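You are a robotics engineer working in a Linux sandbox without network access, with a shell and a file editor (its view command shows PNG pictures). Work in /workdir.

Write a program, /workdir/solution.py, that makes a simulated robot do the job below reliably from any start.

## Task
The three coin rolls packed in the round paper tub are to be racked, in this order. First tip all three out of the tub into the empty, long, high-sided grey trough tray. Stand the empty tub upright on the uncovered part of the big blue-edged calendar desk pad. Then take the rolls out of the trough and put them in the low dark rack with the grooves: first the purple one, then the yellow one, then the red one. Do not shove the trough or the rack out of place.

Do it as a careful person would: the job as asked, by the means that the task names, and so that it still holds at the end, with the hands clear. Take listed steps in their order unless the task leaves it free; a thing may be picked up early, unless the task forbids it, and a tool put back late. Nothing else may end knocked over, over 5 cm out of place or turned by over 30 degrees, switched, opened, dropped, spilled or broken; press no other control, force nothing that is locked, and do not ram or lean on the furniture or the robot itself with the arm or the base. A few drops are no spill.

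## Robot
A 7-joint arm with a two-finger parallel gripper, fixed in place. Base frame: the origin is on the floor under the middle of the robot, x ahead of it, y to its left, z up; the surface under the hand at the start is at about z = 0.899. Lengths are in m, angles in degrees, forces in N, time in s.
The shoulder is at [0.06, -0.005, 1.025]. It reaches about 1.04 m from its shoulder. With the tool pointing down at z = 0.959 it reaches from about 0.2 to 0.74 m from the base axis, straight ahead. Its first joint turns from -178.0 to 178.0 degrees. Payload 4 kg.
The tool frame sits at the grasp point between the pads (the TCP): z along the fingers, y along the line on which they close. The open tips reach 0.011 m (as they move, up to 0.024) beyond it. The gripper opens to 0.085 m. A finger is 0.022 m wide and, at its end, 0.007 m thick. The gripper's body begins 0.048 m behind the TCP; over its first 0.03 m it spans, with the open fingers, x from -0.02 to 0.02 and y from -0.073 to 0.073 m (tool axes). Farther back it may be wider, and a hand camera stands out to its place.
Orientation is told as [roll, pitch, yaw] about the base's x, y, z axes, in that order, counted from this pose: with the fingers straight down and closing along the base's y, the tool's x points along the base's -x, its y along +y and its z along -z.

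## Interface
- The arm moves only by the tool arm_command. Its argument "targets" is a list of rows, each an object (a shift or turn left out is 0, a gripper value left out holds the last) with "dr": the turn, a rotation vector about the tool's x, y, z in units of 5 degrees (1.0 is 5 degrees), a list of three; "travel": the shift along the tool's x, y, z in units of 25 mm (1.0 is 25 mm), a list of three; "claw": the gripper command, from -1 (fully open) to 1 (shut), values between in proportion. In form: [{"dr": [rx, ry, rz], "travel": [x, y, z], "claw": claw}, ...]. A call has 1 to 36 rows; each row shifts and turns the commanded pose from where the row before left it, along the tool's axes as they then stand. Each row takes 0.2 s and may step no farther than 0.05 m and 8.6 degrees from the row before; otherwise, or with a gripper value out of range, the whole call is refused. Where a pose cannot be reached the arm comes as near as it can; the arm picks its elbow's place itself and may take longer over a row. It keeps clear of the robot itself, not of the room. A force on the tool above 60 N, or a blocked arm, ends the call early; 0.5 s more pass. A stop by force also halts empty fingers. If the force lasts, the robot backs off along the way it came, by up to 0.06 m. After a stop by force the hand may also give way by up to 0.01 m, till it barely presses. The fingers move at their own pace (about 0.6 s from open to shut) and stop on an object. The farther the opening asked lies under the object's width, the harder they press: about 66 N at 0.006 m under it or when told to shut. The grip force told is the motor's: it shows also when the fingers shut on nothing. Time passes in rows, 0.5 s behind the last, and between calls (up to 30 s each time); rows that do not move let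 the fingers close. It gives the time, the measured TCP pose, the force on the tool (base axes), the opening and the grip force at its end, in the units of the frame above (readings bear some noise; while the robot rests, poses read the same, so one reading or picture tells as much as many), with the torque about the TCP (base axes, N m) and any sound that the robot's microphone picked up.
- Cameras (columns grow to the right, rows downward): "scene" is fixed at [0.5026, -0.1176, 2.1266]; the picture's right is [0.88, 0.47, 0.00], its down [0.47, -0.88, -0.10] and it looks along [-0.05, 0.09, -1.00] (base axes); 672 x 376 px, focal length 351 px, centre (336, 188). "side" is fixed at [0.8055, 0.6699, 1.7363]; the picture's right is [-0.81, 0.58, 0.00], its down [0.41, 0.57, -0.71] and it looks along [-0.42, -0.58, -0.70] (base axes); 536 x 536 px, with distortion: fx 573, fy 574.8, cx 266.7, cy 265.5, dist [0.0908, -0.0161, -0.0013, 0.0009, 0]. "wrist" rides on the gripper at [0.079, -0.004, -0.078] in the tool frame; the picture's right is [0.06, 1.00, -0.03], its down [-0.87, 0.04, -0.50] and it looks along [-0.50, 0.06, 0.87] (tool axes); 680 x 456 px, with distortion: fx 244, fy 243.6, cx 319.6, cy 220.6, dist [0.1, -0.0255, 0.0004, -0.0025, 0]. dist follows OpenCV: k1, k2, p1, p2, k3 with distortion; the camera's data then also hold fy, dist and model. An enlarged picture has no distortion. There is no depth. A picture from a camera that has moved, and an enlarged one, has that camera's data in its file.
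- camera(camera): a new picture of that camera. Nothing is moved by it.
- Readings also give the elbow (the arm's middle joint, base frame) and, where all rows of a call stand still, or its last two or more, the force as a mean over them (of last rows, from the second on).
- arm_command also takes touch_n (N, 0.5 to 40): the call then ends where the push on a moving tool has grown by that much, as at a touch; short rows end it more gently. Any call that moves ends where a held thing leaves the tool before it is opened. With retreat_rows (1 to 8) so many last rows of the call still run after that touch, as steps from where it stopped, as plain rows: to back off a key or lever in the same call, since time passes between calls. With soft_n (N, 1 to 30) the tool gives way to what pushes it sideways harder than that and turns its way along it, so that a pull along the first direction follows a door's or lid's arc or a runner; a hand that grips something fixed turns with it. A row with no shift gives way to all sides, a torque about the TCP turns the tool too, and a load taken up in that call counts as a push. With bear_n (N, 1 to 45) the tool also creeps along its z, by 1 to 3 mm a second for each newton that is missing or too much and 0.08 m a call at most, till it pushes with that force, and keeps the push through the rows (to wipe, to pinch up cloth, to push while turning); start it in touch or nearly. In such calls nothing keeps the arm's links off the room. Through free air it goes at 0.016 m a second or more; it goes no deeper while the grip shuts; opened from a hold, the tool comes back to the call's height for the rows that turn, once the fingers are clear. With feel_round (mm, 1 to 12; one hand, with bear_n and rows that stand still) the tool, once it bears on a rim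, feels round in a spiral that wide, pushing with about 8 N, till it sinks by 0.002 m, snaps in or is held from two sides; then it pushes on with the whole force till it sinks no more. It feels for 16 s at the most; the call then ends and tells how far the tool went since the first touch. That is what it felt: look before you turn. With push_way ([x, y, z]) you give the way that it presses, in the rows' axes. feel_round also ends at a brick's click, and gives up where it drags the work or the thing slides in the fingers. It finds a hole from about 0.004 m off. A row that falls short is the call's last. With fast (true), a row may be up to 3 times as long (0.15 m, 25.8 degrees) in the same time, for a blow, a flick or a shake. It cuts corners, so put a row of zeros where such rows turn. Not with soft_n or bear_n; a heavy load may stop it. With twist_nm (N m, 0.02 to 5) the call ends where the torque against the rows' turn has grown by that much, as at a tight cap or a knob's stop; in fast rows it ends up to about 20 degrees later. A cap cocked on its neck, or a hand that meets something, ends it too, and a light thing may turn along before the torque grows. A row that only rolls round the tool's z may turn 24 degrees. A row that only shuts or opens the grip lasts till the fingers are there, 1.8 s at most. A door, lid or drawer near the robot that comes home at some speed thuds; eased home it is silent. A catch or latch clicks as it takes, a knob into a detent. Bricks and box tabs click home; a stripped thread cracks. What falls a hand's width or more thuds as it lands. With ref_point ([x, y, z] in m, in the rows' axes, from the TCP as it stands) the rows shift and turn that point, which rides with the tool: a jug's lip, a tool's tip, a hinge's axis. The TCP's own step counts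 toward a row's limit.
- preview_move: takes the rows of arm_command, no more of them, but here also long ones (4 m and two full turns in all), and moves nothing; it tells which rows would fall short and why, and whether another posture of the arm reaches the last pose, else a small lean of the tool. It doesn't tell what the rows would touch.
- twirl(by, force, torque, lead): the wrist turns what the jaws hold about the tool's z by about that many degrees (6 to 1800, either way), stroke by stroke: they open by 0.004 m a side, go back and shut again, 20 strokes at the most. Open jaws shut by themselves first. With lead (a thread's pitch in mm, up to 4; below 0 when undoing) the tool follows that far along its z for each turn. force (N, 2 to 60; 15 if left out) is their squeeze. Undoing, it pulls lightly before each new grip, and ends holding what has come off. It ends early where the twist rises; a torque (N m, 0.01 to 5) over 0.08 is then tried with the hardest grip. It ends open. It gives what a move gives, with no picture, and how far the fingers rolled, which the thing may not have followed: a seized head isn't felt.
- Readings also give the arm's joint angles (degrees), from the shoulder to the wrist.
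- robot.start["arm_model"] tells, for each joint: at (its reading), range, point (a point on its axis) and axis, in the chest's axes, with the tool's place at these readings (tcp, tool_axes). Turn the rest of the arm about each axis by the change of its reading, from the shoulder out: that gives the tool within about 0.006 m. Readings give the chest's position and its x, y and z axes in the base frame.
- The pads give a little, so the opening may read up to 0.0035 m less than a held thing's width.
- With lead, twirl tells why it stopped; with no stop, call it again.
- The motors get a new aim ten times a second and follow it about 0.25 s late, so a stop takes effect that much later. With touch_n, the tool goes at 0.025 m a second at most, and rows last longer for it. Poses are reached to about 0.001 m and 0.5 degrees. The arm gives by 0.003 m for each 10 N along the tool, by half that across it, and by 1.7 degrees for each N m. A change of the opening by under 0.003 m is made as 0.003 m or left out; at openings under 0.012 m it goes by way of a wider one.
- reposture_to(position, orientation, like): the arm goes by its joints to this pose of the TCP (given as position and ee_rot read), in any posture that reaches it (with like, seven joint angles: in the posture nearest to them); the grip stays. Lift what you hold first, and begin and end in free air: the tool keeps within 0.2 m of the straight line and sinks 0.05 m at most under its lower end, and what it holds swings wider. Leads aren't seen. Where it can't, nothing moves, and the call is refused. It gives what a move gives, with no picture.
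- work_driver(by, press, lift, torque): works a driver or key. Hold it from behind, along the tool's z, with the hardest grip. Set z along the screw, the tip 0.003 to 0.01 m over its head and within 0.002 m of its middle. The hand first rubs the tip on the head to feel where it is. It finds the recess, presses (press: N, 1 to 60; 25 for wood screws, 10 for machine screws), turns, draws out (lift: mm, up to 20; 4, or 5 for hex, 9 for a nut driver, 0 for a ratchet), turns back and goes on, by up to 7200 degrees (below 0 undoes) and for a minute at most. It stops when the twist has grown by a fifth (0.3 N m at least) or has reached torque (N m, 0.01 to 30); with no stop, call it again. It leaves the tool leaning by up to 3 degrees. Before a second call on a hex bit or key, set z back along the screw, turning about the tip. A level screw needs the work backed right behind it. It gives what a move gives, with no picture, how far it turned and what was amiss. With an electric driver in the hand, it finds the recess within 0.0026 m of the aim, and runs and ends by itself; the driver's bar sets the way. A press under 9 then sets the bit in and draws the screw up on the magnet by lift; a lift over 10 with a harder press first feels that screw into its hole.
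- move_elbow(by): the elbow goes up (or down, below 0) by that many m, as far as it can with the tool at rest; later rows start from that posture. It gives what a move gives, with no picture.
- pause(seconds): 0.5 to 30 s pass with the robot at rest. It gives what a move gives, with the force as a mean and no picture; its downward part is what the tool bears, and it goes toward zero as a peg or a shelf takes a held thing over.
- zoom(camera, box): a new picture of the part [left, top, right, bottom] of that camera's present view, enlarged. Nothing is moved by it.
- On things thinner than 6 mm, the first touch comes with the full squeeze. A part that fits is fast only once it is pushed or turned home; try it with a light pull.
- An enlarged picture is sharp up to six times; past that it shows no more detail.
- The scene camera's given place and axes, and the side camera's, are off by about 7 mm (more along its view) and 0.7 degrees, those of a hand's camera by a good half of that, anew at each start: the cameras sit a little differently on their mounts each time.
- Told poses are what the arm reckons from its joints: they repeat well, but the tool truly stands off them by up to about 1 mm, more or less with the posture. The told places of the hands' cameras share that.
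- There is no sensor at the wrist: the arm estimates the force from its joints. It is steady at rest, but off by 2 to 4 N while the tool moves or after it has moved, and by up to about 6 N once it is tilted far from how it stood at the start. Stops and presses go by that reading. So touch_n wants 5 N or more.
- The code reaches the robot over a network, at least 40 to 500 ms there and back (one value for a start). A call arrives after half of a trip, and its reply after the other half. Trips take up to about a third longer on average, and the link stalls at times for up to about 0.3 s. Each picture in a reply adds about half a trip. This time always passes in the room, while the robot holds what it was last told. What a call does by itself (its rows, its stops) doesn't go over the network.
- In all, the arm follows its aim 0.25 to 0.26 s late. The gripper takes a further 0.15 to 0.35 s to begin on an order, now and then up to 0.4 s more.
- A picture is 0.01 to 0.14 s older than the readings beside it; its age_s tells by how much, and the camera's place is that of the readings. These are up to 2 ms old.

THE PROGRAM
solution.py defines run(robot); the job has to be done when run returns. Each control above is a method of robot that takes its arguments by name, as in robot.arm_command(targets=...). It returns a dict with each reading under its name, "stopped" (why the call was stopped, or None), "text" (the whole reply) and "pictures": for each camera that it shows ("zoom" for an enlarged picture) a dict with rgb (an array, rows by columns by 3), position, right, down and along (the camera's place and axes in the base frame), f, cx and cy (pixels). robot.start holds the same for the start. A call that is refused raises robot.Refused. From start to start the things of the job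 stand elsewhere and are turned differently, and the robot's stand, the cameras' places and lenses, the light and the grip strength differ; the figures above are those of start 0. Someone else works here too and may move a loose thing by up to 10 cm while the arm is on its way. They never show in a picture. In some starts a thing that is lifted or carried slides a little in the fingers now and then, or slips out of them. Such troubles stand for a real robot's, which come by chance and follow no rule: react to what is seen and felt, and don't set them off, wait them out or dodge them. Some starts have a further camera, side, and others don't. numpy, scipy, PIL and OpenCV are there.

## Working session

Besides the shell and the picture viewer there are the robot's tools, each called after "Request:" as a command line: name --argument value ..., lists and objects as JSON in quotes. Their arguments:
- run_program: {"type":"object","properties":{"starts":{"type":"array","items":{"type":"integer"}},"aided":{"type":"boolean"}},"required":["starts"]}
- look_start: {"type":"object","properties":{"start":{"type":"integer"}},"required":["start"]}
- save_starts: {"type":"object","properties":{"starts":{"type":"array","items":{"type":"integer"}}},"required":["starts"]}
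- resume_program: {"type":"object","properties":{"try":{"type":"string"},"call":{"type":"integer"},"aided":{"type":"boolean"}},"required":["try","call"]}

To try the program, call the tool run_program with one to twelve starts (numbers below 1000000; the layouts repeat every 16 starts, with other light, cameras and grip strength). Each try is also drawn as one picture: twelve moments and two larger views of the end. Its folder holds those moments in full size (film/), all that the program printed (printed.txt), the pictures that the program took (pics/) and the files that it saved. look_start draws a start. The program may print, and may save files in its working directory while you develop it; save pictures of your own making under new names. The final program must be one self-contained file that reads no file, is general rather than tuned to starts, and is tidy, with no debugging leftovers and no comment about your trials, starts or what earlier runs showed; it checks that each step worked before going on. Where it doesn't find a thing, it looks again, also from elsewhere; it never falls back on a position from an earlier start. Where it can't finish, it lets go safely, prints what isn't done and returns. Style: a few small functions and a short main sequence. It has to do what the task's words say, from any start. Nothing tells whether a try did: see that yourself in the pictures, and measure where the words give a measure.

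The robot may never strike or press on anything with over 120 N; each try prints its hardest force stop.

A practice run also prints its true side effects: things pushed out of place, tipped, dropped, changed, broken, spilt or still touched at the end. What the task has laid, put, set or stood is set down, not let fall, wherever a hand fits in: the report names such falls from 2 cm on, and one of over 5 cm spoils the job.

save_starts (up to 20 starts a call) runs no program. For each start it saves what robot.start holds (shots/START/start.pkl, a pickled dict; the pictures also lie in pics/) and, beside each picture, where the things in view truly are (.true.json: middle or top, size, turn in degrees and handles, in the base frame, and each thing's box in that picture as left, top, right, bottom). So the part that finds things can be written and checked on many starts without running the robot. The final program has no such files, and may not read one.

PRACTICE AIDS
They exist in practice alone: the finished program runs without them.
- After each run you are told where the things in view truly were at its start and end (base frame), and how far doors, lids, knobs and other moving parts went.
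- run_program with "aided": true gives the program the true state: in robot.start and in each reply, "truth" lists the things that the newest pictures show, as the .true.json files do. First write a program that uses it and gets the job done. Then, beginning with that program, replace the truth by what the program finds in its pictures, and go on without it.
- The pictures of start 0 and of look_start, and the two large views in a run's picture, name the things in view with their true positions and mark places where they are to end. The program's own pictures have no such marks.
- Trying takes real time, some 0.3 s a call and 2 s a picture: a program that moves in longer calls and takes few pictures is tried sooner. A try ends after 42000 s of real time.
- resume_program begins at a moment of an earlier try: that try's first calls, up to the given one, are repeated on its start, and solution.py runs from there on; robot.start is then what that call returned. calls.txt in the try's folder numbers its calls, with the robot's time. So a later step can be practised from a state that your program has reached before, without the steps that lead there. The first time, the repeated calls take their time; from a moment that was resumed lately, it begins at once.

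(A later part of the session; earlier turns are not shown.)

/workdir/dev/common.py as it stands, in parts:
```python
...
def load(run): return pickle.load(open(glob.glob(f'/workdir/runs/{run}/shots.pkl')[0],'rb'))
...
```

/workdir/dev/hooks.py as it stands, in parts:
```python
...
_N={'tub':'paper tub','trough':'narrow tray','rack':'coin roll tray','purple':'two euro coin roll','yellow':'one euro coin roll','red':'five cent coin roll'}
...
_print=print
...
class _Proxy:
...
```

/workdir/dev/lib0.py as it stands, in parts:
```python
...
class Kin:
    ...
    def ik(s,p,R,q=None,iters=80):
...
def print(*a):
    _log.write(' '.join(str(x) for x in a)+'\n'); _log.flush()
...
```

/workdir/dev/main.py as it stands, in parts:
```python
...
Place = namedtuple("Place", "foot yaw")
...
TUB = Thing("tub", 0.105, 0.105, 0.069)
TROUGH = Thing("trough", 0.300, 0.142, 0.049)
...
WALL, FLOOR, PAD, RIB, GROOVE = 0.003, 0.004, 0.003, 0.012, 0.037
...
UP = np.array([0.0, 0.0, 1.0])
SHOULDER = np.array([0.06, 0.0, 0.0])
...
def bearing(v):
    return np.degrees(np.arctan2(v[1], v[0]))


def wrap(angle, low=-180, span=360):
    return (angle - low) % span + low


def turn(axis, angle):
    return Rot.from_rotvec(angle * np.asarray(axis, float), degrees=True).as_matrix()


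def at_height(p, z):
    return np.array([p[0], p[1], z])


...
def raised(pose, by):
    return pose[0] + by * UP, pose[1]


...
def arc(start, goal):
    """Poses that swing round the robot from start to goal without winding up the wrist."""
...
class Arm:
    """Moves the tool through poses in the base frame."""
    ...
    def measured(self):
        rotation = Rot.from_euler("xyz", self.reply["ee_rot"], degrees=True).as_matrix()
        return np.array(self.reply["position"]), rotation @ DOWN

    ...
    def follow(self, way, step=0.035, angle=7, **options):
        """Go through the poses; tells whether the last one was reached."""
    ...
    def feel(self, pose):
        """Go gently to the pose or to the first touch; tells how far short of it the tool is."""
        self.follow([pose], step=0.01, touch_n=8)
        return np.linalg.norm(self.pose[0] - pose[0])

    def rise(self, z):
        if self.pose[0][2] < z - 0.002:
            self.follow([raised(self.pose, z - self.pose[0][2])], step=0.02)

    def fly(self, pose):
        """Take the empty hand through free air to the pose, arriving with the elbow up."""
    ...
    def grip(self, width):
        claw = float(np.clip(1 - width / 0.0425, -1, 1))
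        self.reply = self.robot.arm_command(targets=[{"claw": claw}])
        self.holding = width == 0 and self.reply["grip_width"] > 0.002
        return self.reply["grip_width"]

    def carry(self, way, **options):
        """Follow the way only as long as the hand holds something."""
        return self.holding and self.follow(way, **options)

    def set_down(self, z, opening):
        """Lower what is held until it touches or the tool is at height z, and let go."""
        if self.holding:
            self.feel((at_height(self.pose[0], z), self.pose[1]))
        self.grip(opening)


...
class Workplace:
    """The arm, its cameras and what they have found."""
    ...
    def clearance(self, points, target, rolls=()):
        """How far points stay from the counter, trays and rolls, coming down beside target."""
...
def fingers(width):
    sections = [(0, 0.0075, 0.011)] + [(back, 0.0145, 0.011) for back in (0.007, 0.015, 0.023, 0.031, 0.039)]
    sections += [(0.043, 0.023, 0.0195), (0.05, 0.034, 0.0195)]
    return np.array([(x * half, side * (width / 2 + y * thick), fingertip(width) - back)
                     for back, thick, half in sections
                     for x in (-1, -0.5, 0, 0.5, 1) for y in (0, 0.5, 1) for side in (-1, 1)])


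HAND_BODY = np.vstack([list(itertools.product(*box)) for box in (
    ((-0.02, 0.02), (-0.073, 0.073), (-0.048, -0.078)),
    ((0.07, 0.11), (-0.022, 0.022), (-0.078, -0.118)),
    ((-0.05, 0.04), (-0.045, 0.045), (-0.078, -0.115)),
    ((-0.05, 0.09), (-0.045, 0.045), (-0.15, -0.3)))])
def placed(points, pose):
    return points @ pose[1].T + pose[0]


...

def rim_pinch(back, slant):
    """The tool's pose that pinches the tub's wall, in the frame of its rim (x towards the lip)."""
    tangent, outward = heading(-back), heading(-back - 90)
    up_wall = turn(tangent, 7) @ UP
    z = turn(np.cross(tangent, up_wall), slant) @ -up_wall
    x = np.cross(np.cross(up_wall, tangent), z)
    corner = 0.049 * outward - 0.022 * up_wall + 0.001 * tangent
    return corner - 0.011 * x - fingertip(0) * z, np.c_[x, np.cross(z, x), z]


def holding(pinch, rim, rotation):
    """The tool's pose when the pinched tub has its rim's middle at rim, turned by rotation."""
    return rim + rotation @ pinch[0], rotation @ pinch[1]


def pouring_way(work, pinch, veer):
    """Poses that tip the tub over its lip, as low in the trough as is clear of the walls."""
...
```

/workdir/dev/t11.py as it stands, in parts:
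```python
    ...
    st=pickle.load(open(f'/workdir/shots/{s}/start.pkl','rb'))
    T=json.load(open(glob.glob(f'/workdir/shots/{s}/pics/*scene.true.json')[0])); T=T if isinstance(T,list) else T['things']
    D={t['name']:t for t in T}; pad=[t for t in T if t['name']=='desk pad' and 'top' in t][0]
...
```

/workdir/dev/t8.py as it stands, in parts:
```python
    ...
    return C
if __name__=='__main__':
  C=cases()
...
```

```bash
cd /workdir; python dev/sm.py 022 | grep -v -E "E grasps (yellow|red)|calib" | cut -c1-175
```

```text
== 022_start125
 92.7 E grasps purple 330 (end, open 14, held, ([ 3. , 0. , 13.8]), lean 0, wrist -70) in trough [(p, [-89, 2, 17], 91), (y, [-115, -2, 16], 92), (r, [-138, -4, 15], 92)]
186.3 real 214 refused 1 previews 0 {'trough': (2.2, 0.81), 'tub': (1.6, 1.0), 'rack': (1.0, 1.0), 'roll1': (2.8, 0.92), 'roll2': (2.5, 0.72)}
== 022_start33
 76.5     moved trough [0.468, -0.068, 0.922] -> [0.469, -0.072, 0.922] yaw -7.0 tilt 0
114.4 E grasps purple 524 (end, open 14, held, ([ 0. , 0. , 13.8]), lean 0, wrist -75) in trough [(p, [-81, 3, 17], 91), (y, [-115, 7, 16], 91), (r, [-138, 15, 15], 90)]
230.5 real 249 refused 1 previews 1 {'trough': (1.5, 0.96), 'tub': (0.4, 1.0), 'rack': (0.9, 1.0), 'roll1': (1.3, 0.89), 'roll2': (0.9, 0.74)}
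== 022_start35
 91.7 E grasps purple 292 (end, open 14, held, ([ 3. , 0. , 13.8]), lean 0, wrist -72) in trough [(p, [-87, 7, 17], 91), (y, [-114, -2, 16], 93), (r, [-137, 11, 15], 89)]
192.4 real 219 refused 1 previews 1 {'trough': (1.9, 0.95), 'tub': (0.6, 0.79), 'rack': (2.0, 1.0), 'roll1': (1.2, 1.0), 'roll2': (1.2, 0.78)}
== 022_start36
 91.3 E grasps purple 412 (end, open 14, held, ([ 0. , 0. , 13.8]), lean 0, wrist -66) in trough [(p, [-77, -4, 17], 92), (y, [-105, -12, 16], 93), (r, [-137, -8, 15], 91)]
189.3 real 234 refused 1 previews 1 {'trough': (3.6, 0.56), 'tub': (0.7, 0.93), 'rack': (1.0, 1.0), 'roll1': (1.1, 0.94), 'roll2': (0.5, 0.78)}
== 022_start37
 96.4 E grasps purple 524 (end, open 14, held, ([ 0. , 0. , 13.8]), lean 0, wrist -63) in trough [(p, [-83, 0, 17], 88), (y, [-114, 5, 16], 89), (r, [-137, 6, 15], 91)]
129.0 E roll purple 1 0.87 err [ 1.3 -0.5 14.1] -0.6 pitch 1
144.7 E roll purple 1 0.97 err [ 1.4 -0.9 15.8] 0.1 pitch 1
157.7     moved trough [0.398, -0.089, 0.92] -> [0.415, -0.088, 0.92] yaw -176.0 tilt 0
157.7 NUDGED purple
161.4 E roll purple 1 0.84 err [ 1.7 -3.5 26.9] -7.2 pitch -4
177.7 E roll purple 1 0.92 err [ 1.5 -1.5 16.1] -0.2 pitch 0
191.2     moved trough [0.415, -0.088, 0.92] -> [0.434, -0.088, 0.92] yaw -175.0 tilt 0
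191.2 NUDGED purple
195.0 E roll purple 1 0.82 err [ 1.8 -1.4 21.7] 1.2 pitch 5
210.7 E roll purple 1 0.76 err [ 5.  -2.8 34.9] 1.5 pitch 0
223.2     moved trough [0.434, -0.088, 0.92] -> [0.449, -0.086, 0.92] yaw -173.0 tilt 0
223.2 NUDGED purple
226.9 E roll purple 1 0.87 err [ 1.9 -3.2 23.6] -4.7 pitch -2
236.1 E roll purple 2 0.39 err [ 7.9 -0.3 -1.2] -14.4 pitch 0
243.0 E roll purple 1 0.84 err [ 1.6 -0.8 15.3] 0.0 pitch -1
255.3 NUDGED purple
259.1 E roll purple 1 0.87 err [ 1.9 -2.6 18.5] -3.7 pitch -4
268.2 E roll purple 2 0.77 err [ 1.1 -3.2 14.6] -5.4 pitch -5
289.7 E roll purple 1 0.84 err [ 0.4 -1.5 19.5] -1.2 pitch 1
304.8 E roll purple 1 0.92 err [-0.8 -0.7 19.6] -1.7 pitch 3
317.0 NUDGED purple
317.0 PRINT Not done: the purple roll could not be racked
318.5 real 356 refused 0 previews 0 {'trough': (1.2, 0.97), 'tub': (1.0, 1.0), 'rack': (1.9, 1.0), 'roll1': (34.9, 0.76), 'roll2': (14.6, 0.39)}
== 022_start38
116.9 E grasps purple 516 (end, open 14, held, ([ 0. , 0. , 13.8]), lean 0, wrist -60) in trough [(p, [-81, 4, 17], 90), (y, [-114, 10, 16], 90), (r, [-137, 12, 15], 89)]
237.8 real 256 refused 1 previews 2 {'trough': (1.4, 0.99), 'tub': (1.1, 1.0), 'rack': (1.4, 1.0), 'roll1': (2.5, 0.97), 'roll2': (1.8, 0.74)}
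== 022_start39
104.6 E grasps purple 524 (end, open 14, held, ([ 0. , 0. , 13.8]), lean 0, wrist -59) in trough [(p, [-84, 2, 17], 91), (y, [-117, 2, 16], 92), (r, [-139, 8, 15], 91)]
139.7 E roll purple 1 0.92 err [ 0.3 -0.8 12.2] -0.9 pitch 1
146.0 E refine trough 0.97 err [-5.1  2.2] -1.0
156.5     moved trough [0.393, -0.059, 0.919] -> [0.378, -0.077, 0.919] yaw 15.0 tilt 0
156.5     moved yellow [0.402, -0.172, 0.91] -> [0.4, -0.187, 0.911] yaw 15.0 tilt 123
156.5     moved red [0.399, -0.195, 0.909] -> [0.4, -0.212, 0.909] yaw -165.0 tilt 120
156.5 E roll yellow 2 0.46 err [ 0.6  9.7 -1. ] -18.4 pitch 0
173.7 NUDGED yellow
212.8 E roll purple 1 0.89 err [-0.  -1.8 13.3] 1.0 pitch 2
256.2 E roll purple 1 0.97 err [ 0.2 -0.6 10.5] -0.8 pitch 0
256.2 real 287 refused 5 previews 2 {'trough': (5.1, 0.86), 'tub': (1.1, 0.95), 'rack': (0.6, 1.0), 'roll1': (13.3, 0.89), 'roll2': (9.7, 0.46)}
== 022_start40
 92.3 E grasps purple 532 (end, open 14, held, ([ 0. , 0. , 13.8]), lean 0, wrist -57) in trough [(p, [-96, 4, 17], 89), (y, [-32, 3, 16], 87), (r, [-131, 8, 15], 90)]
191.9 real 226 refused 1 previews 1 {'trough': (1.6, 0.96), 'tub': (0.6, 0.77), 'rack': (0.9, 0.99), 'roll1': (1.7, 0.97), 'roll2': (1.1, 0.81)}
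== 022_start41
 72.0     moved trough [0.493, -0.052, 0.917] -> [0.494, -0.056, 0.917] yaw 13.0 tilt 0
102.9 E grasps purple 330 (end, open 14, held, ([ 3. , 0. , 13.8]), lean 0, wrist -60) in trough [(p, [-91, 2, 17], 90), (y, [-117, 8, 16], 89), (r, [-139, 12, 15], 90)]
213.2 real 236 refused 0 previews 4 {'trough': (2.3, 0.98), 'tub': (0.9, 1.0), 'rack': (0.9, 1.0), 'roll1': (2.3, 0.92), 'roll2': (1.1, 0.71)}
== 022_start43
108.1 E grasps purple 678 (end, open 14, held, ([ 0. , 0. , 13.8]), lean 0, wrist -78) in trough [(p, [-54, 1, 17], 88), (y, [-111, 3, 16], 90), (r, [-137, 11, 15], 89)]
140.2 E roll purple 1 0.89 err [ 1.2 -0.8 10. ] 0.2 pitch 0
177.7 E refine rack 0.85 err [ 27.1 -32.8] -0.3
182.5 E refine rack 0.85 err [ 26.7 -33.2] -0.5
196.1 E refine rack 0.67 err [385.1 464.7] 46.0
196.1 E roll yellow 1 0.76 err [254.  515.3  -1.8] 67.7 pitch -41
210.2 NUDGED yellow
217.8 E refine rack 0.62 err [385.5 468.1] 47.9
217.8 E roll yellow 1 0.53 err [256.4 502.3  -1. ] 50.0 pitch 0
258.0 E refine rack 0.51 err [396.  528.1] 58.0
270.7 E roll purple 1 0.95 err [ 0.9 -2.1 10.8] -0.5 pitch 1
284.5 E refine rack 0.85 err [ 26.7 -32.8] -0.5
289.4 E roll purple 1 0.89 err [ 0.8 -0.9  9.6] 0.3 pitch 1
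296.6 E roll purple 1 0.53 err [443.2 416.1  80.5] 36.8 pitch -56
296.6 E roll yellow 1 0.31 err [520.1 459.1  -5. ] 51.3 pitch 0
296.6 E roll yellow 1 0.55 err [ 437.7  418.5 -144.9] 41.2 pitch 0
296.6 E roll red 1 0.82 err [  3.8 -12.9  25.7] 2.0 pitch 0
300.8 E roll purple 1 0.53 err [441.5 409.4  -4.7] 40.2 pitch 0
300.8 E roll yellow 1 0.44 err [417.9 434.7  -5. ] 60.5 pitch 0
300.8 E roll yellow 1 0.53 err [421.9 413.5  -5. ] -26.9 pitch 0
300.8 E roll yellow 1 0.28 err [431.1 477.6  -5. ] 60.8 pitch 0
300.8 NUDGED red
303.2 E roll purple 1 0.56 err [433.  407.1  -4.7] 58.8 pitch 0
303.2 E roll yellow 1 0.53 err [441.4 436.7  -5. ] 57.9 pitch 0
303.2 E roll yellow 1 0.53 err [418.4 435.3  -5. ] 59.4 pitch 0
306.4 E roll purple 1 0.56 err [433.6 407.5  -4.7] 57.7 pitch 0
306.4 E roll yellow 1 0.53 err [441.4 437.1  -5. ] 58.2 pitch 0
306.4 E roll yellow 1 0.42 err [427.7 439.6  -5. ] 45.6 pitch 0
306.4 NUDGED red
308.3 E roll purple 1 0.58 err [433.  407.2  -4.7] 59.2 pitch 0
308.3 E roll yellow 1 0.56 err [441.1 437.3  -5. ] 56.7 pitch 0
308.3 E roll yellow 1 0.33 err [417.6 435.1  -5. ] 61.0 pitch 0
311.6 E roll purple 1 0.56 err [432.4 407.4  -4.7] 58.8 pitch 0
311.6 E roll yellow 1 0.56 err [440.5 436.6  -5. ] 57.8 pitch 0
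311.6 E roll yellow 1 0.58 err [429.  439.2  -5. ] 39.5 pitch 0
311.6 NUDGED red
313.5 E roll purple 1 0.44 err [435.1 408.1  -4.7] 67.3 pitch 0
313.5 E roll yellow 1 0.56 err [440.6 437.   -5. ] 56.5 pitch 0
313.5 E roll yellow 1 0.56 err [429.2 439.2  -5. ] 38.7 pitch 0
316.9 E roll purple 1 0.56 err [432.4 407.3  -4.7] 60.5 pitch 0
316.9 E roll yellow 1 0.56 err [440.4 436.2  -5. ] 56.2 pitch 0
316.9 E roll yellow 1 0.58 err [429.3 440.7  -5. ] 41.4 pitch 0
316.9 NUDGED red
318.7 E roll purple 1 0.56 err [433.1 407.8  -4.7] 58.7 pitch 0
318.7 E roll yellow 1 0.56 err [440.7 437.4  -5. ] 57.1 pitch 0
318.7 E roll yellow 1 0.56 err [429.1 439.7  -5. ] 39.2 pitch 0
321.9 E roll purple 1 0.56 err [432.6 407.4  -4.7] 60.5 pitch 0
321.9 E roll yellow 1 0.56 err [440.5 436.3  -5. ] 56.9 pitch 0
321.9 E roll yellow 1 0.58 err [439.3 418.7  -5.8] -66.4 pitch 87
321.9 E roll yellow 1 0.53 err [398.7 447.7  -5. ] -31.4 pitch 0
321.9 NUDGED red
323.8 E roll purple 1 0.56 err [433.1 407.4  -4.7] 58.8 pitch 0
323.8 E roll yellow 1 0.56 err [442.4 436.5  -5. ] 60.5 pitch 0
323.8 E roll yellow 1 0.53 err [424.4 431.2  -4.9] 76.0 pitch 44
325.6 PRINT Not done: the red roll could not be racked
325.6 real 377 refused 12 previews 12 {'trough': (1.7, 0.88), 'tub': (1.5, 1.0), 'rack': (528.1, 0.51), 'roll1': (520.1, 0.28), 'roll2': (1.0, 0.79)}
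== 022_start45
 64.5     moved trough [0.439, -0.038, 0.921] -> [0.434, -0.039, 0.921] yaw 1.0 tilt 0
 67.9     moved tub [0.421, -0.055, 0.955] -> [0.414, -0.032, 0.935] yaw 171.0 tilt 0
 67.9     moved trough [0.434, -0.039, 0.921] -> [0.425, -0.041, 0.921] yaw 1.0 tilt 0
 67.9     moved purple [0.416, -0.062, 0.93] -> [0.413, -0.051, 0.917] yaw -3.0 tilt 3
 67.9     moved yellow [0.41, -0.031, 0.951] -> [0.422, -0.015, 0.916] yaw -24.0 tilt 0
 67.9     moved red [0.418, -0.052, 0.951] -> [0.416, -0.032, 0.931] yaw 166.0 tilt 17
 67.9   #26 arm_co 15 [0.4029, -0.0021, 1.0466] w 0.0 F [2.2, -0.3, 2.2] STOP stopped in row 14: the held thing left the tool; the commanded pose is now the measured one
111.1     moved trough [0.425, -0.041, 0.921] -> [0.432, -0.041, 0.921] yaw 1.0 tilt 0
116.7     moved trough [0.432, -0.041, 0.921] -> [0.429, -0.017, 0.921] yaw 0.0 tilt 0
121.3     moved tub [0.423, -0.016, 0.961] -> [0.42, 0.071, 0.935] yaw 16.0 tilt 0
121.3     moved purple [0.425, 0.005, 0.96] -> [0.42, 0.089, 0.917] yaw -180.0 tilt 1
121.3     moved yellow [0.414, -0.005, 0.938] -> [0.423, 0.052, 0.916] yaw -169.0 tilt 30
121.3     moved red [0.428, -0.023, 0.944] -> [0.412, 0.069, 0.929] yaw 5.0 tilt 61
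121.3   #42 arm_co 19 [0.4018, 0.003, 1.0504] w 0.0 F [2.0, -1.5, -0.3] STOP stopped in row 19: the held thing left the tool; the commanded pose is now the measured one
130.4 E refine tub 0.32 err [ 111.6 -108.4]
147.1 E refine tub 0.55 err [2.1 5.2]
191.5     moved tub [0.447, 0.351, 0.934] -> [0.441, 0.346, 0.934] yaw -102.0 tilt 0
191.5     moved purple [0.463, 0.341, 0.916] -> [0.457, 0.336, 0.916] yaw 62.0 tilt 0
191.5     moved yellow [0.445, 0.36, 0.915] -> [0.439, 0.354, 0.915] yaw 62.0 tilt 30
191.5     moved red [0.434, 0.363, 0.934] -> [0.427, 0.357, 0.934] yaw -128.0 tilt 30
265.4     moved trough [0.429, -0.017, 0.921] -> [0.439, -0.019, 0.921] yaw 2.0 tilt 0
268.8     moved tub [0.426, -0.057, 0.954] -> [0.399, -0.004, 0.948] yaw -97.0 tilt 84
268.8     moved trough [0.439, -0.019, 0.921] -> [0.421, -0.013, 0.921] yaw -2.0 tilt 0
268.8     moved purple [0.424, -0.064, 0.929] -> [0.403, -0.012, 0.92] yaw 146.0 tilt 142
268.8     moved yellow [0.423, -0.04, 0.941] -> [0.457, 0.01, 0.92] yaw 159.0 tilt 105
268.8     moved red [0.426, -0.04, 0.963] -> [0.455, -0.023, 0.913] yaw -42.0 tilt 148
268.8   #99 arm_co 15 [0.4024, -0.0074, 1.0537] w 0.0 F [3.0, -0.6, 1.2] STOP stopped in row 13: the held thing left the tool; the commanded pose is now the measured one
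275.8 E refine tub 0.34 err [ 10.  -57.3]
280.1 E refine tub 0.46 err [210.4 -21.3]
291.4 E refine tub 0.27 err [ 383.4 -141.8]
312.9 E refine tub 0.40 err [191.7 155.8]
316.8 E refine tub 0.42 err [  61.7 -317.6]
320.6 E refine tub 0.43 err [211.3 -21.7]
331.9 E refine tub 0.24 err [ 381.9 -109.1]
331.9 PRINT Not done: the tub was not found
331.9 real 426 refused 2 previews 2 {'trough': (0.6, 0.92), 'tub': (383.4, 0.24)}
== 022_start47
102.9 E grasps purple 320 (end, open 14, held, ([ 3. , 0. , 13.8]), lean 0, wrist -68) in trough [(p, [-90, 4, 17], 90), (y, [-139, 10, 16], 90), (r, [-116, 3, 15], 92)]
150.8 NUDGED yellow
164.9 NUDGED yellow
179.3 NUDGED yellow
193.7 NUDGED yellow
208.3 NUDGED yellow
222.7 NUDGED yellow
236.7 NUDGED yellow
250.8 NUDGED yellow
264.7 NUDGED yellow
278.6 NUDGED yellow
293.2 NUDGED yellow
307.6 NUDGED yellow
307.6 PRINT Not done: the yellow roll could not be racked
309.3 real 375 refused 3 previews 3 {'trough': (2.0, 0.77), 'tub': (1.1, 1.0), 'rack': (0.4, 1.0), 'roll1': (3.6, 0.78), 'roll2': (1.5, 0.69)}
```

```bash
cd /workdir; awk '$1>=139 && $1<=158' runs/022_start39/log.txt | cut -c1-170; echo; awk '$1>=54 && $1<=68 || $1>=100 && $1<=122' runs/022_start45/log.txt | grep -v -E "moved (pur|yel|red)| E |picture"| cut -c1-150; echo; awk '$1>=170 && $1<=197' runs/022_start43/log.txt | grep -E " E |picture" | cut -c1-120; grep -B2 "refine trough 0.[5-7]" runs/022_start{36,47}/log.txt | cut -c1-100 | head -12
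```

```text
139.7   #58 repost 0 [0.4457, -0.5813, 1.0316] q [-61, 66, -89, 1, 77, 108, 60] w 0.0673 F [-0.6, -0.6, -0.3] 
139.7   #59 picture 15 wrist
139.7 E search rack 1.74 err [0.6 0.5] 1.0
139.7 E refine rack 1.00 err [-0.2  0.1] -0.2
139.7 E roll purple 1 0.92 err [ 0.3 -0.8 12.2] -0.9 pitch 1
139.7   #60 refused reposture_to it found no way there; nothing moved
146.0   #62 arm_co 17 [0.3237, -0.066, 1.0639] q [-95, 42, -129, 114, 39, 84, -33] w 0.0673 F [-0.2, 0.7, -1.0] 
146.0   #63 picture 16 wrist
146.0 E search trough 1.55 err [-4.7  2.2] -2.0
146.0 E refine trough 0.97 err [-5.1  2.2] -1.0
146.0 E roll yellow 1 1.00 err [-1.5  0.1  0. ] 0.5 pitch 0
146.0 E roll red 1 0.94 err [-1.2 -0.6  0. ] 0.0 pitch 0
146.0 E grasps yellow 224 ('end', 'open 14', 'held', array([ 3. ,  0. , 13.1]), 'lean 0', 'wrist -55') in trough [('p', [-514, -60, 30], 87), ('y', [-116, 2, 16], 91), ('
148.7   #64 arm_co 1 [0.324, -0.0665, 1.0636] q [-94, 43, -128, 114, 39, 84, -33] w 0.0741 F [-1.3, 0.8, -1.4] 
156.5     moved trough [0.393, -0.059, 0.919] -> [0.378, -0.077, 0.919] yaw 15.0 tilt 0
156.5     moved yellow [0.402, -0.172, 0.91] -> [0.4, -0.187, 0.911] yaw 15.0 tilt 123
156.5     moved red [0.399, -0.195, 0.909] -> [0.4, -0.212, 0.909] yaw -165.0 tilt 120
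156.5   #65 repost 0 [0.4, -0.1692, 1.0134] q [-14, 12, 16, 100, -4, 69, -51] w 0.0741 F [-3.1, -0.8, -1.7] 
156.5   #66 picture 17 wrist
156.5 E roll yellow 2 0.46 err [ 0.6  9.7 -1. ] -18.4 pitch 0
156.5   #67 refused reposture_to it found no way there; nothing moved

 54.4     tub in hand [23.  44.8 37.9] tilt 0 foot 0
 54.4   #22 arm_co 1 [0.4078, 0.1618, 0.969] q [65, 16, 12, 119, 46, 56, 47] w 0.0061 F [0.3, -2.4, -3.4] 
 56.4     tub in hand [22.4 40.3 47.6] tilt 10 foot 62
 56.4   #23 arm_co 6 [0.4078, 0.1612, 1.0487] q [65, 9, 10, 111, 42, 69, 58] w 0.0063 F [0.8, 0.0, -11.1] 
 60.1     tub in hand [22.5 41.  47.7] tilt 10 foot 63
 60.1   #24 arm_co 14 [0.4009, 0.0034, 1.0498] q [43, 26, 31, 89, 17, 95, 38] w 0.0063 F [1.4, -1.9, -5.2] 
 64.5     moved trough [0.439, -0.038, 0.921] -> [0.434, -0.039, 0.921] yaw 1.0 tilt 0
 64.5     tub in hand [-8.6 48.4 51.8] tilt 40 foot -13
 64.5   #25 arm_co 18 [0.4007, -0.0747, 1.0206] q [-17, 36, 27, 84, -32, 110, 114] w 0.004 F [-4.2, -2.0, 17.1] 
 67.9     moved tub [0.421, -0.055, 0.955] -> [0.414, -0.032, 0.935] yaw 171.0 tilt 0
 67.9     moved trough [0.434, -0.039, 0.921] -> [0.425, -0.041, 0.921] yaw 1.0 tilt 0
 67.9   #26 arm_co 15 [0.4029, -0.0021, 1.0466] q [40, 24, 31, 89, 14, 93, 44] w 0.0 F [2.2, -0.3, 2.2] STOP stopped in row 14: the held thing left th
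105.2     tub in hand [ 7.6 40.2 54.9] tilt 19 foot 57
105.2   #38 arm_co 36 [0.4069, -0.004, 1.0489] q [-12, 28, -47, 88, 35, 103, -6] w 0.0048 F [1.1, -1.6, -5.0] 
106.7     tub in hand [ 8.  41.8 54. ] tilt 31 foot 45
106.7   #39 arm_co 4 [0.4021, 0.0024, 1.0497] q [-6, 33, -48, 87, 38, 110, 8] w 0.0044 F [2.5, -2.7, -5.5] 
111.1     moved trough [0.425, -0.041, 0.921] -> [0.432, -0.041, 0.921] yaw 1.0 tilt 0
111.1     tub in hand [-2.1 47.1 50.5] tilt 46 foot -11
111.1   #40 arm_co 18 [0.4022, -0.0749, 1.0167] q [-65, 51, -64, 82, 3, 96, 68] w 0.0032 F [-2.4, -0.8, 9.7] 
116.7     moved trough [0.432, -0.041, 0.921] -> [0.429, -0.017, 0.921] yaw 0.0 tilt 0
116.7     tub in hand [-4.2 46.5 50.8] tilt 75 foot 6
116.7   #41 arm_co 24 [0.4026, -0.068, 1.0015] q [-68, 71, -65, 79, -8, 100, 77] w 0.0032 F [1.3, -4.0, -4.1] 
121.3     moved tub [0.423, -0.016, 0.961] -> [0.42, 0.071, 0.935] yaw 16.0 tilt 0
121.3   #42 arm_co 19 [0.4018, 0.003, 1.0504] q [-6, 33, -48, 87, 38, 110, 8] w 0.0 F [2.0, -1.5, -0.3] STOP stopped in row 19: the held thing left th

177.7   #70 picture 18 wrist
177.7 E search rack 1.41 err [ 26.7 -34.7] -1.0
177.7 E refine rack 0.85 err [ 27.1 -32.8] -0.3
180.1   #72 picture 19 wrist
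180.1 E search rack 1.44 err [0.1 0.2] -1.0
180.1 E refine rack 0.99 err [-1.4  0.2] 0.6
182.5   #74 picture 20 wrist
182.5 E search rack 1.40 err [ 25.6 -32.8] -1.0
182.5 E refine rack 0.85 err [ 26.7 -33.2] -0.5
182.5   #75 picture 21 scene
182.5 E search rack 1.13 err [393. 443.] 47.0
196.1   #81 picture 22 wrist
196.1 E search rack 1.17 err [384. 470.] 47.0
196.1 E refine rack 0.67 err [385.1 464.7] 46.0
196.1 E roll yellow 1 0.76 err [254.  515.3  -1.8] 67.7 pitch -41
196.1 E grasps yellow 0 None in trough [('p', [-333, 52, 28], 139), ('y', [199, -131, 15], 26), ('r', [-136, 9, 15], 90)
runs/022_start36/log.txt- 23.6   #11 picture 5 wrist
runs/022_start36/log.txt- 23.6 E search trough 1.59 err [0. 1.] 0.0
runs/022_start36/log.txt: 23.6 E refine trough 0.56 err [-1.9  3.6] 0.0
--
runs/022_start36/log.txt- 91.3   #40 picture 13 wrist
runs/022_start36/log.txt- 91.3 E search trough 1.56 err [1.1 2.6] 0.0
runs/022_start36/log.txt: 91.3 E refine trough 0.63 err [-1.5  2.6] 0.0
--
runs/022_start36/log.txt-126.1   #57 picture 16 wrist
runs/022_start36/log.txt-126.1 E search trough 1.58 err [1.5 2.6] 0.0
runs/022_start36/log.txt:126.1 E refine trough 0.79 err [-1.1  2.2] 0.0
--
```

```bash
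cd /workdir/dev
sed -i 's/^def rim_pinch(back, slant):/def rim_pinch(back, slant, depth=0.022):/; s/0.049 \* outward - 0.022 \* up_wall/0.049 * outward - depth * up_wall/' main.py
cat > p5.py <<'EOF'
VAR=((35,40,.022),(35,40,.032),(35,40,.040),(60,40,.032),(35,20,.034))
def run(robot):
    robot=_Proxy(robot); arm=Arm(robot)
    def st(tag):
        t=_T['paper tub']; p,R=arm.measured()
        _print(' ',tag,1000*R.T@(np.array(t['centre'])-p),'tilt',t['tilt'],'w',arm.reply['grip_width'],'g',arm.reply['grasp_force'],arm.reply['stopped'] or '')
    robot.camera(camera='scene')
    for back,slant,depth in VAR:
        t=_T['paper tub']; foot=at_height(t['centre'],t['foot_top_z'][0]); top=foot+TUB.height*UP
        if t['tilt']>10: return
        face=wrap(_T[_N['red']]['yaw']+90,bearing(foot-SHOULDER)-110,180)
        pinch=rim_pinch(back,slant,depth); pose=holding(pinch,top,turn(UP,face)); _print(back,slant,depth)
        arm.grip(0.021); arm.rise(1.04); arm.fly(raised(pose,0.08)); arm.follow([(pose[0]+0.045*UP+0.1*at_height(pose[0]-foot,0),pose[1])])
        s=arm.feel(pose); arm.grip(0); st('grip %.0f'%(1000*s))
        arm.carry([raised(pose,0.05)],step=0.015); st('lift')
        W=[holding(pinch,top+0.07*UP,turn(UP,face)@turn([0,1,0],a)) for a in (30,60)]
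        for w in W: arm.carry([w],angle=5); st('tilt')
        arm.carry([W[0],raised(pose,0.05),raised(pose,0.03)],angle=5); st('back'); arm.set_down(pose[0][2]-0.003,0.02); arm.rise(1.04)
EOF
cat main.py hooks.py p5.py > ../solution.py; sed -n '12,16p' ../runs/022_start45/calls.txt
```

```text
12 34.0 s camera
13 34.5 s camera
14 41.4 s reposture_to
15 41.7 s camera
16 43.7 s arm_command
```

Request:
resume_program --try "022_start45" --call 14 --aided true

```text
start 45: the program ran to its end; ended at 164 s after 60 calls; force stops 0; side effects: roll tray was pushed out of place; picture: runs/023_start45/film.png
truly, at the start (base frame, m): paper tub middle [0.447, 0.193, 0.931], turned -99.0 degrees; narrow tray middle [0.439, -0.038, 0.921], turned 1.0 degrees; desk pad top [0.442, 0.385, 0.899], turned -87.0 degrees; two euro coin roll middle [0.464, 0.191, 0.913], turned 81.0 degrees; coin roll tray middle [0.444, -0.43, 0.905], turned 80.0 degrees; one euro coin roll middle [0.43, 0.196, 0.912], turned 77.0 degrees; five cent coin roll middle [0.445, 0.194, 0.928], turned -100.0 degrees; player card middle [0.581, -0.009, 0.944], turned -87.0 degrees; ok key middle [0.591, 0.108, 0.93], slid to -0.0 (shut 0.0, open 0.002); player card middle [0.617, -0.007, 0.944], turned -87.0 degrees; pay out key middle [0.588, 0.16, 0.93], slid to -0.0 (shut 0.0, open 0.002); plus ten key middle [0.629, 0.11, 0.93], slid to -0.0 (shut 0.0, open 0.002); plus five key middle [0.626, 0.162, 0.93], slid to -0.0 (shut 0.0, open 0.002); player card middle [0.653, -0.005, 0.944], turned -87.0 degrees; zero key middle [0.576, -0.116, 0.916], slid to -0.0 (shut 0.0, open 0.002); one key middle [0.601, -0.114, 0.916], slid to -0.0 (shut 0.0, open 0.002)
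truly, at the end (base frame, m): paper tub middle [0.467, 0.15, 0.931], turned -97.0 degrees; narrow tray middle [0.437, -0.111, 0.921], turned -2.0 degrees; desk pad top [0.442, 0.385, 0.899], turned -87.0 degrees; two euro coin roll middle [0.487, 0.148, 0.913], turned 86.0 degrees; coin roll tray middle [0.444, -0.43, 0.905], turned 80.0 degrees; one euro coin roll middle [0.448, 0.15, 0.912], turned 90.0 degrees; five cent coin roll middle [0.466, 0.15, 0.926], turned -92.0 degrees; ok key middle [0.591, 0.108, 0.93], slid to -0.0 (shut 0.0, open 0.002); pay out key middle [0.588, 0.16, 0.93], slid to -0.0 (shut 0.0, open 0.002); player card middle [0.581, -0.009, 0.944], turned -87.0 degrees; plus ten key middle [0.629, 0.11, 0.93], slid to -0.0 (shut 0.0, open 0.002); plus five key middle [0.626, 0.162, 0.93], slid to -0.0 (shut 0.0, open 0.002); player card middle [0.617, -0.007, 0.944], turned -87.0 degrees; player card middle [0.653, -0.005, 0.944], turned -87.0 degrees; card terminal middle [0.658, 0.138, 0.924], turned -87.0 degrees; card rack middle [0.651, -0.005, 0.909], turned -87.0 degrees
truly, parts that move: ok key slides from 0 (shut) to 2 (open) mm: -0 at the start, -0 to -0 on the way, -0 at the end; pay out key slides from 0 (shut) to 2 (open) mm: -0 at the start, -0 to -0 on the way, -0 at the end; plus ten key slides from 0 (shut) to 2 (open) mm: -0 at the start, -0 to -0 on the way, -0 at the end; plus five key slides from 0 (shut) to 2 (open) mm: -0 at the start, -0 to -0 on the way, -0 at the end; zero key slides from 0 (shut) to 2 (open) mm: -0 at the start, -0 to -0 on the way, -0 at the end; one key slides from 0 (shut) to 2 (open) mm: -0 at the start, -0 to -0 on the way, -0 at the end; comma key slides from 0 (shut) to 2 (open) mm: -0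 at the start, -0 to -0 on the way, -0 at the end; equals key slides from 0 (shut) to 2 (open) mm: -0 at the start, -0 to -0 on the way, -0 at the end
35 40 0.022
  grip 0 [23.5 44.8 37.9] tilt 0 w 0.0061 g 24.2 
  lift [22.9 39.8 48.3] tilt 11 w 0.0063 g 25.0 
  tilt [15.8 39.7 56.2] tilt 26 w 0.0057 g 24.8 
  tilt [-3.9 43.5 61.1] tilt 36 w 0.0044 g 22.3 
  back [53.6 14.9 81.1] tilt 0 w 0.0 g 20.7 stopped in row 11: the held thing left the tool; the commanded pose is now the measured one
35 40 0.032
  grip 0 [18.7 43.9 27.2] tilt 0 w 0.0067 g 25.9 
  lift [19.7 44.2 27.3] tilt 0 w 0.0071 g 25.8 
  tilt [18.2 44.6 27.7] tilt 29 w 0.0067 g 25.4 
  tilt [-2.3 45.7 47.5] tilt 33 w 0.0048 g 23.0 
  back [ 7.1 42.5 49.5] tilt 31 w 0.0048 g 23.0 
35 40 0.04
  grip 6 [18.3 43.7 24.9] tilt 0 w 0.008 g 25.6 
  lift [18.2 44.2 24.7] tilt 0 w 0.008 g 26.0 
  tilt [15.8 45.6 29.1] tilt 26 w 0.0071 g 26.2 
  tilt [14.6 45.1 29.7] tilt 55 w 0.0071 g 25.6 
  back [15.9 45.1 30.5] tilt 6 w 0.0071 g 25.8 
60 40 0.032
  grip 0 [19.1 44.9 27.6] tilt 0 w 0.0076 g 25.6 
  lift [18.8 44.9 28.3] tilt 1 w 0.0076 g 25.9 
  tilt [18.4 45.4 28.9] tilt 29 w 0.0071 g 25.9 
  tilt [17.1 46.  29.1] tilt 58 w 0.0071 g 25.5 
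  back [18.2 45.1 29.3] tilt 1 w 0.0071 g 25.6 
35 20 0.034
  grip 0 [ 8.4 45.8 30.4] tilt 1 w 0.0063 g 25.1 
  lift [ 8.  45.5 29.9] tilt 0 w 0.0063 g 24.8 
  tilt [ 8.2 46.3 30.4] tilt 29 w 0.0063 g 25.1 
  tilt [ 6.5 45.9 30.6] tilt 55 w 0.0063 g 24.9 
  back [ 7.6 45.8 31. ] tilt 5 w 0.0063 g 25.0
```

```bash
cd /workdir/dev; grep -n "class Kin" -A48 lib0.py | cut -c1-170; head -c 600 /dev/null; python -c "
import pickle
st=pickle.load(open('/workdir/shots/0/start.pkl','rb'))
print([j['range'] for j in st['arm_model']['joints']] if 'joints' in st['arm_model'] else st['arm_model'])"; grep -h "g 2\|grasp" ../runs/0*/printed.txt | head -3
```

```text
44:class Kin:
45-    def __init__(s,start):
46-        m=start['arm_model']; s.q0=np.radians(m['at']); s.lim=np.radians(m['range'])
47-        C=np.array(start['chest axes']).T; c=np.array(start['chest position'])
48-        s.pt=np.array(m['point'])@C.T+c; s.ax=np.array(m['axis'])@C.T
49-        s.ax/=np.linalg.norm(s.ax,axis=1)[:,None]
50-        s.p0=C@np.array(m['tcp'])+c; s.R0=C@np.array(m['tool_axes']).T
51-    def fk(s,q):
52-        R=np.eye(3); t=np.zeros(3); pts=[];axs=[]
53-        Rs=Rot.from_rotvec(s.ax*(q-s.q0)[:,None]).as_matrix()
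54-        for i in range(7):
55-            pts.append(R@s.pt[i]+t); axs.append(R@s.ax[i])
56-            t=t+R@(s.pt[i]-Rs[i]@s.pt[i]); R=R@Rs[i]
57-        return R@s.p0+t,R@s.R0,np.array(pts),np.array(axs)
58-    def ik(s,p,R,q=None,iters=80):
59-        az=np.arctan2(p[1],p[0]-0.06)
60-        if q is None:
61-            yaw=np.arctan2(R[1,0],R[0,0])
62-            q=np.array([az,0.4,0,1.4,0,1.3,(yaw-az+np.pi)%(2*np.pi)-np.pi])
63-        q=q.copy()
64-        for k in range(iters):
65-            pp,RR,pts,axs=s.fk(q)
66-            e=np.r_[p-pp,0.3*Rot.from_matrix(R@RR.T).as_rotvec()]
67-            J=np.vstack([np.cross(axs,pp-pts).T,0.3*axs.T])
68-            Ji=J.T@np.linalg.inv(J@J.T+1e-4*np.eye(6))
69-            g=np.zeros(7); g[2]=-0.3*q[2]
70-            g+=np.clip(s.lim[:,0]+0.25-q,0,None)-np.clip(q-s.lim[:,1]+0.25,0,None)
71-            dq=Ji@e+(np.eye(7)-Ji@J)@g*(k<iters-10)
72-            q=np.clip(q+dq/max(1,np.abs(dq).max()/0.3),s.lim[:,0],s.lim[:,1])
73-        return q,np.linalg.norm(e)
74-def eul(R): return Rot.from_matrix(R@DOWN.T).as_euler('xyz',degrees=True).tolist()
75-def hd(deg): return np.array([np.cos(np.radians(deg)),np.sin(np.radians(deg)),0])
76-def show(r,names=('paper tub','narrow tray','two euro coin roll','one euro coin roll','five cent coin roll')):
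77-    T=truth(r)
78-    for n in names:
79-        if n in T: t=T[n]; print('    ',n,t.get('centre'),t.get('yaw'),t.get('tilt'),t.get('foot_top_z'))
80-_log=open('log.txt','w')
81-def print(*a):
82-    _log.write(' '.join(str(x) for x in a)+'\n'); _log.flush()
83-def repost(a,K,p,R):
84-    q,e=K.ik(np.array(p),R)
85-    r=a.r.reposture_to(position=list(map(float,p)),orientation=eul(R),like=np.degrees(q).tolist()); a.last=r; a.p,a.R=pose_of(r)
86-    print('repost',np.round(np.degrees(q)),e,r['joint angles'],r['stopped'],r['clock'])
87-def pinch(rim,uy,al,be,D,rad=0.049,side=-90):
88-    u=hd(uy); n=hd(uy+side); al=np.radians(al); be=np.radians(be)
89-    w=UP*np.cos(be)+n*np.sin(be)
90-    z=u*np.sin(al)-w*np.cos(al); x=-u*np.cos(al)-w*np.sin(al); R=np.c_[x,np.cross(z,x),z]
91-    lo=-D*np.tan(al); hi=min(0.022*np.cos(al),D/max(np.tan(al),1e-6)) if D<0.022*np.sin(al) else 0.022*np.cos(al)
92-    K=rim+rad*n-D*w-0.5*(lo+hi)*u
{'at': [-2.93, 1.53, 30.66, 77.03, -0.94, 101.74, -146.63], 'range': [[-175.0, 175.0], [-126.0, 126.0], [-175.0, 175.0], [2.0, 145.0], [-175.0, 175.0], [-117.0, 117.0], [-175.0, 175.0]], 'point': [[0.06, 0.0, -0.1284], [0.0597, -0.0054, 0.0], [0.065, -0.012, 0.2103], [0.0742, -0.007, 0.4205], [0.2481, -0.1141, 0.4625], [0.3348, -0.1711, 0.4839], [0.3349, -0.1705, 0.3165]], 'axis': [[0.0, 0.0, 1.0], [0.0512, 0.9987, 0.0], [-0.0267, 0.0014, -0.9996], [0.5531, 0.833, -0.0136], [-0.8174, 0.5394, -0.202], [0.5504, 0.8349, 0.0025], [-0.0001, -0.0029, 1.0]], 'slides': [False, False, False, False, False, False, False], 'tcp': [0.3349, -0.1701, 0.1744], 'tool_axes': [[-1.0, 0.0004, -0.0001], [0.0004, 1.0, 0.0029], [0.0001, 0.0029, -1.0]]}
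grasp_force: 0.1
dict_keys(['stopped', 'text', 'clock', 'position', 'ee_rot', 'wrist_force', 'moment', 'grip_width', 'grasp_force', 'joint angles', 'elbow', "joints allow a turn about the tool's z of", 'chest position', 'chest axes', 'truth', 'pictures'])
Not done: the yellow roll cannot be grasped
```

```bash
cd /workdir/dev; cat > t13.py <<'EOF'
import main,pickle,json,glob,sys,builtins
from main import *
src=open('lib0.py').read(); exec(src[src.index('class Kin'):src.index('def eul')])
def pinch2(back,slant,depth,side,cam):
    p,R=rim_pinch(back,slant,depth)
    if side<0: M=np.diag([1.,-1,1]); p=M@p; R=M@R@M
    if cam<0: R=R@turn(UP,180)
    return p,R
def mock(s):
    T=json.load(open(glob.glob(f'/workdir/shots/{s}/pics/*scene.true.json')[0])); T=T if isinstance(T,list) else T['things']
    D={t['name']:t for t in T}; w=Workplace.__new__(Workplace); z=w.counter=D['narrow tray']['foot_top_z'][0]; w.rolls={}
    w.places={TROUGH:Place(at_height(D['narrow tray']['centre'],z),D['narrow tray']['yaw']+90),TUB:Place(at_height(D['paper tub']['centre'],z),0)}
    w.packed=D['five cent coin roll']['yaw']; w.T=T; w.spot=at_height([t for t in T if t['name']=='desk pad' and 'top' in t][0]['top'],z+PAD); return w
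K=Kin(pickle.load(open('/workdir/shots/0/start.pkl','rb')))
def test(w,pinch,veer=0):
    foot=w.places[TUB].foot; az=bearing(foot-SHOULDER); facing=wrap(w.packed+90,az-110,180)
    best=None
    pour=pouring_way(w,pinch,veer)
    for flip in (0,180):
        pose=holding(pinch,foot+TUB.height*UP,turn(UP,facing+flip)); gap=w.clearance(placed(np.vstack([fingers(0.021),HAND_BODY]),pose),foot)
        way=[pose,raised(pose,.08)]+arc(raised(pose,.08),pour[0])+pour[1:]
        q=None; err=0; marg=999; Q=[]
        for p,R in way:
            q,e=K.ik(p,R,q,60 if q is None else 25); err=max(err,e); Q.append(np.degrees(q))
        Q=np.array(Q); m=np.minimum(Q-np.degrees(K.lim[:,0]),np.degrees(K.lim[:,1])-Q).min(0)
        r=(err<0.002 and gap>0.003,m[5],m[3],m[6],flip)
        if best is None or r[0]>best[0]: best=r
        if r[0]: break
    lip=(pour[6][0]-pour[6][1]@pinch[1].T@pinch[0])[2]-0.0525-w.counter
    pts=np.vstack([placed(HAND_BODY,p) for p in pour]); low=pts[:,2].min()-w.counter
    far=pts[pts[:,0]>0.55]; lowfar=far[:,2].min()-w.counter if len(far) else 0.3
    return best+(lip,low,lowfar)
if __name__=='__main__':
  W=[mock(s) for s in (0,1,2,6,9,10,12,14)]
  for back,slant,depth,side,cam in eval(sys.argv[1]):
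    r=np.array([test(w,pinch2(back,slant,depth,side,cam)) for w in W],float)
    print(back,slant,depth,side,cam,'ok',''.join('01'[int(x)] for x in r[:,0]),'flip',''.join('01'[int(x>0)] for x in r[:,4]),'q6m',r[:,1].round().astype(int),'lip',(1000*r[[0,5],5]).round(),'low',round(1000*r[:,6].min()),'far',round(1000*r[:,7].min()),flush=True)
EOF
time python t13.py "[(35,40,.022,1,1)]+[(b,s,.031,sd,c) for b,s in ((35,40),(55,40),(55,25),(70,45)) for sd,c in ((1,1),(-1,1),(-1,-1),(1,-1))]"
```

```text
35 40 0.022 1 1 ok 01000101 flip 00000000 q6m [0 4 0 0 0 2 0 7] lip [30. 48.] low 57 far 80
35 40 0.031 1 1 ok 00000111 flip 00000000 q6m [0 5 0 0 0 2 0 9] lip [30. 48.] low 60 far 98
35 40 0.031 -1 1 ok 00101010 flip 00000000 q6m [27 33 16 25 17 29 27 32] lip [30. 48.] low 60 far 111
35 40 0.031 -1 -1 ok 11111111 flip 00000000 q6m [14 21 11 13 11 14 14 28] lip [30. 48.] low 49 far 49
35 40 0.031 1 -1 ok 00000001 flip 00000000 q6m [0 3 0 0 0 0 0 9] lip [30. 48.] low 49 far 98
55 40 0.031 1 1 ok 00000001 flip 00000000 q6m [0 0 0 0 0 0 0 3] lip [30. 48.] low 53 far 56
55 40 0.031 -1 1 ok 00000000 flip 00000000 q6m [48 60 40 47 41 43 50 43] lip [30. 48.] low 53 far 130
55 40 0.031 -1 -1 ok 11111111 flip 00000000 q6m [15 22 13 14 14 16 16 29] lip [30. 48.] low 59 far 59
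55 40 0.031 1 -1 ok 00000001 flip 00000000 q6m [0 0 0 0 0 0 0 3] lip [30. 48.] low 59 far 69
55 25 0.031 1 1 ok 00000001 flip 00000000 q6m [0 0 0 0 0 0 0 8] lip [30. 48.] low 51 far 57
55 25 0.031 -1 1 ok 00000000 flip 00000000 q6m [33 47 18 31 20 37 35 44] lip [30. 48.] low 51 far 128
55 25 0.031 -1 -1 ok 11111111 flip 00000000 q6m [ 8 12  5  7  6  8  8 16] lip [30. 48.] low 57 far 59
55 25 0.031 1 -1 ok 00000001 flip 00000000 q6m [0 0 0 0 0 0 0 7] lip [30. 48.] low 57 far 57
70 45 0.031 1 1 ok 00000000 flip 00000000 q6m [0 0 0 0 0 0 0 0] lip [30. 48.] low 49 far 49
70 45 0.031 -1 1 ok 00000000 flip 00000000 q6m [11 52  9 11 52 14 12 51] lip [30. 48.] low 49 far 300
70 45 0.031 -1 -1 ok 11111110 flip 00000000 q6m [18 24 16 17 17 19 19 51] lip [30. 48.] low 58 far 71
70 45 0.031 1 -1 ok 00000000 flip 00000000 q6m [0 0 0 0 0 0 0 0] lip [30. 48.] low 58 far 58
real	0m17.239s
user	0m17.327s
sys	0m0.048s
```

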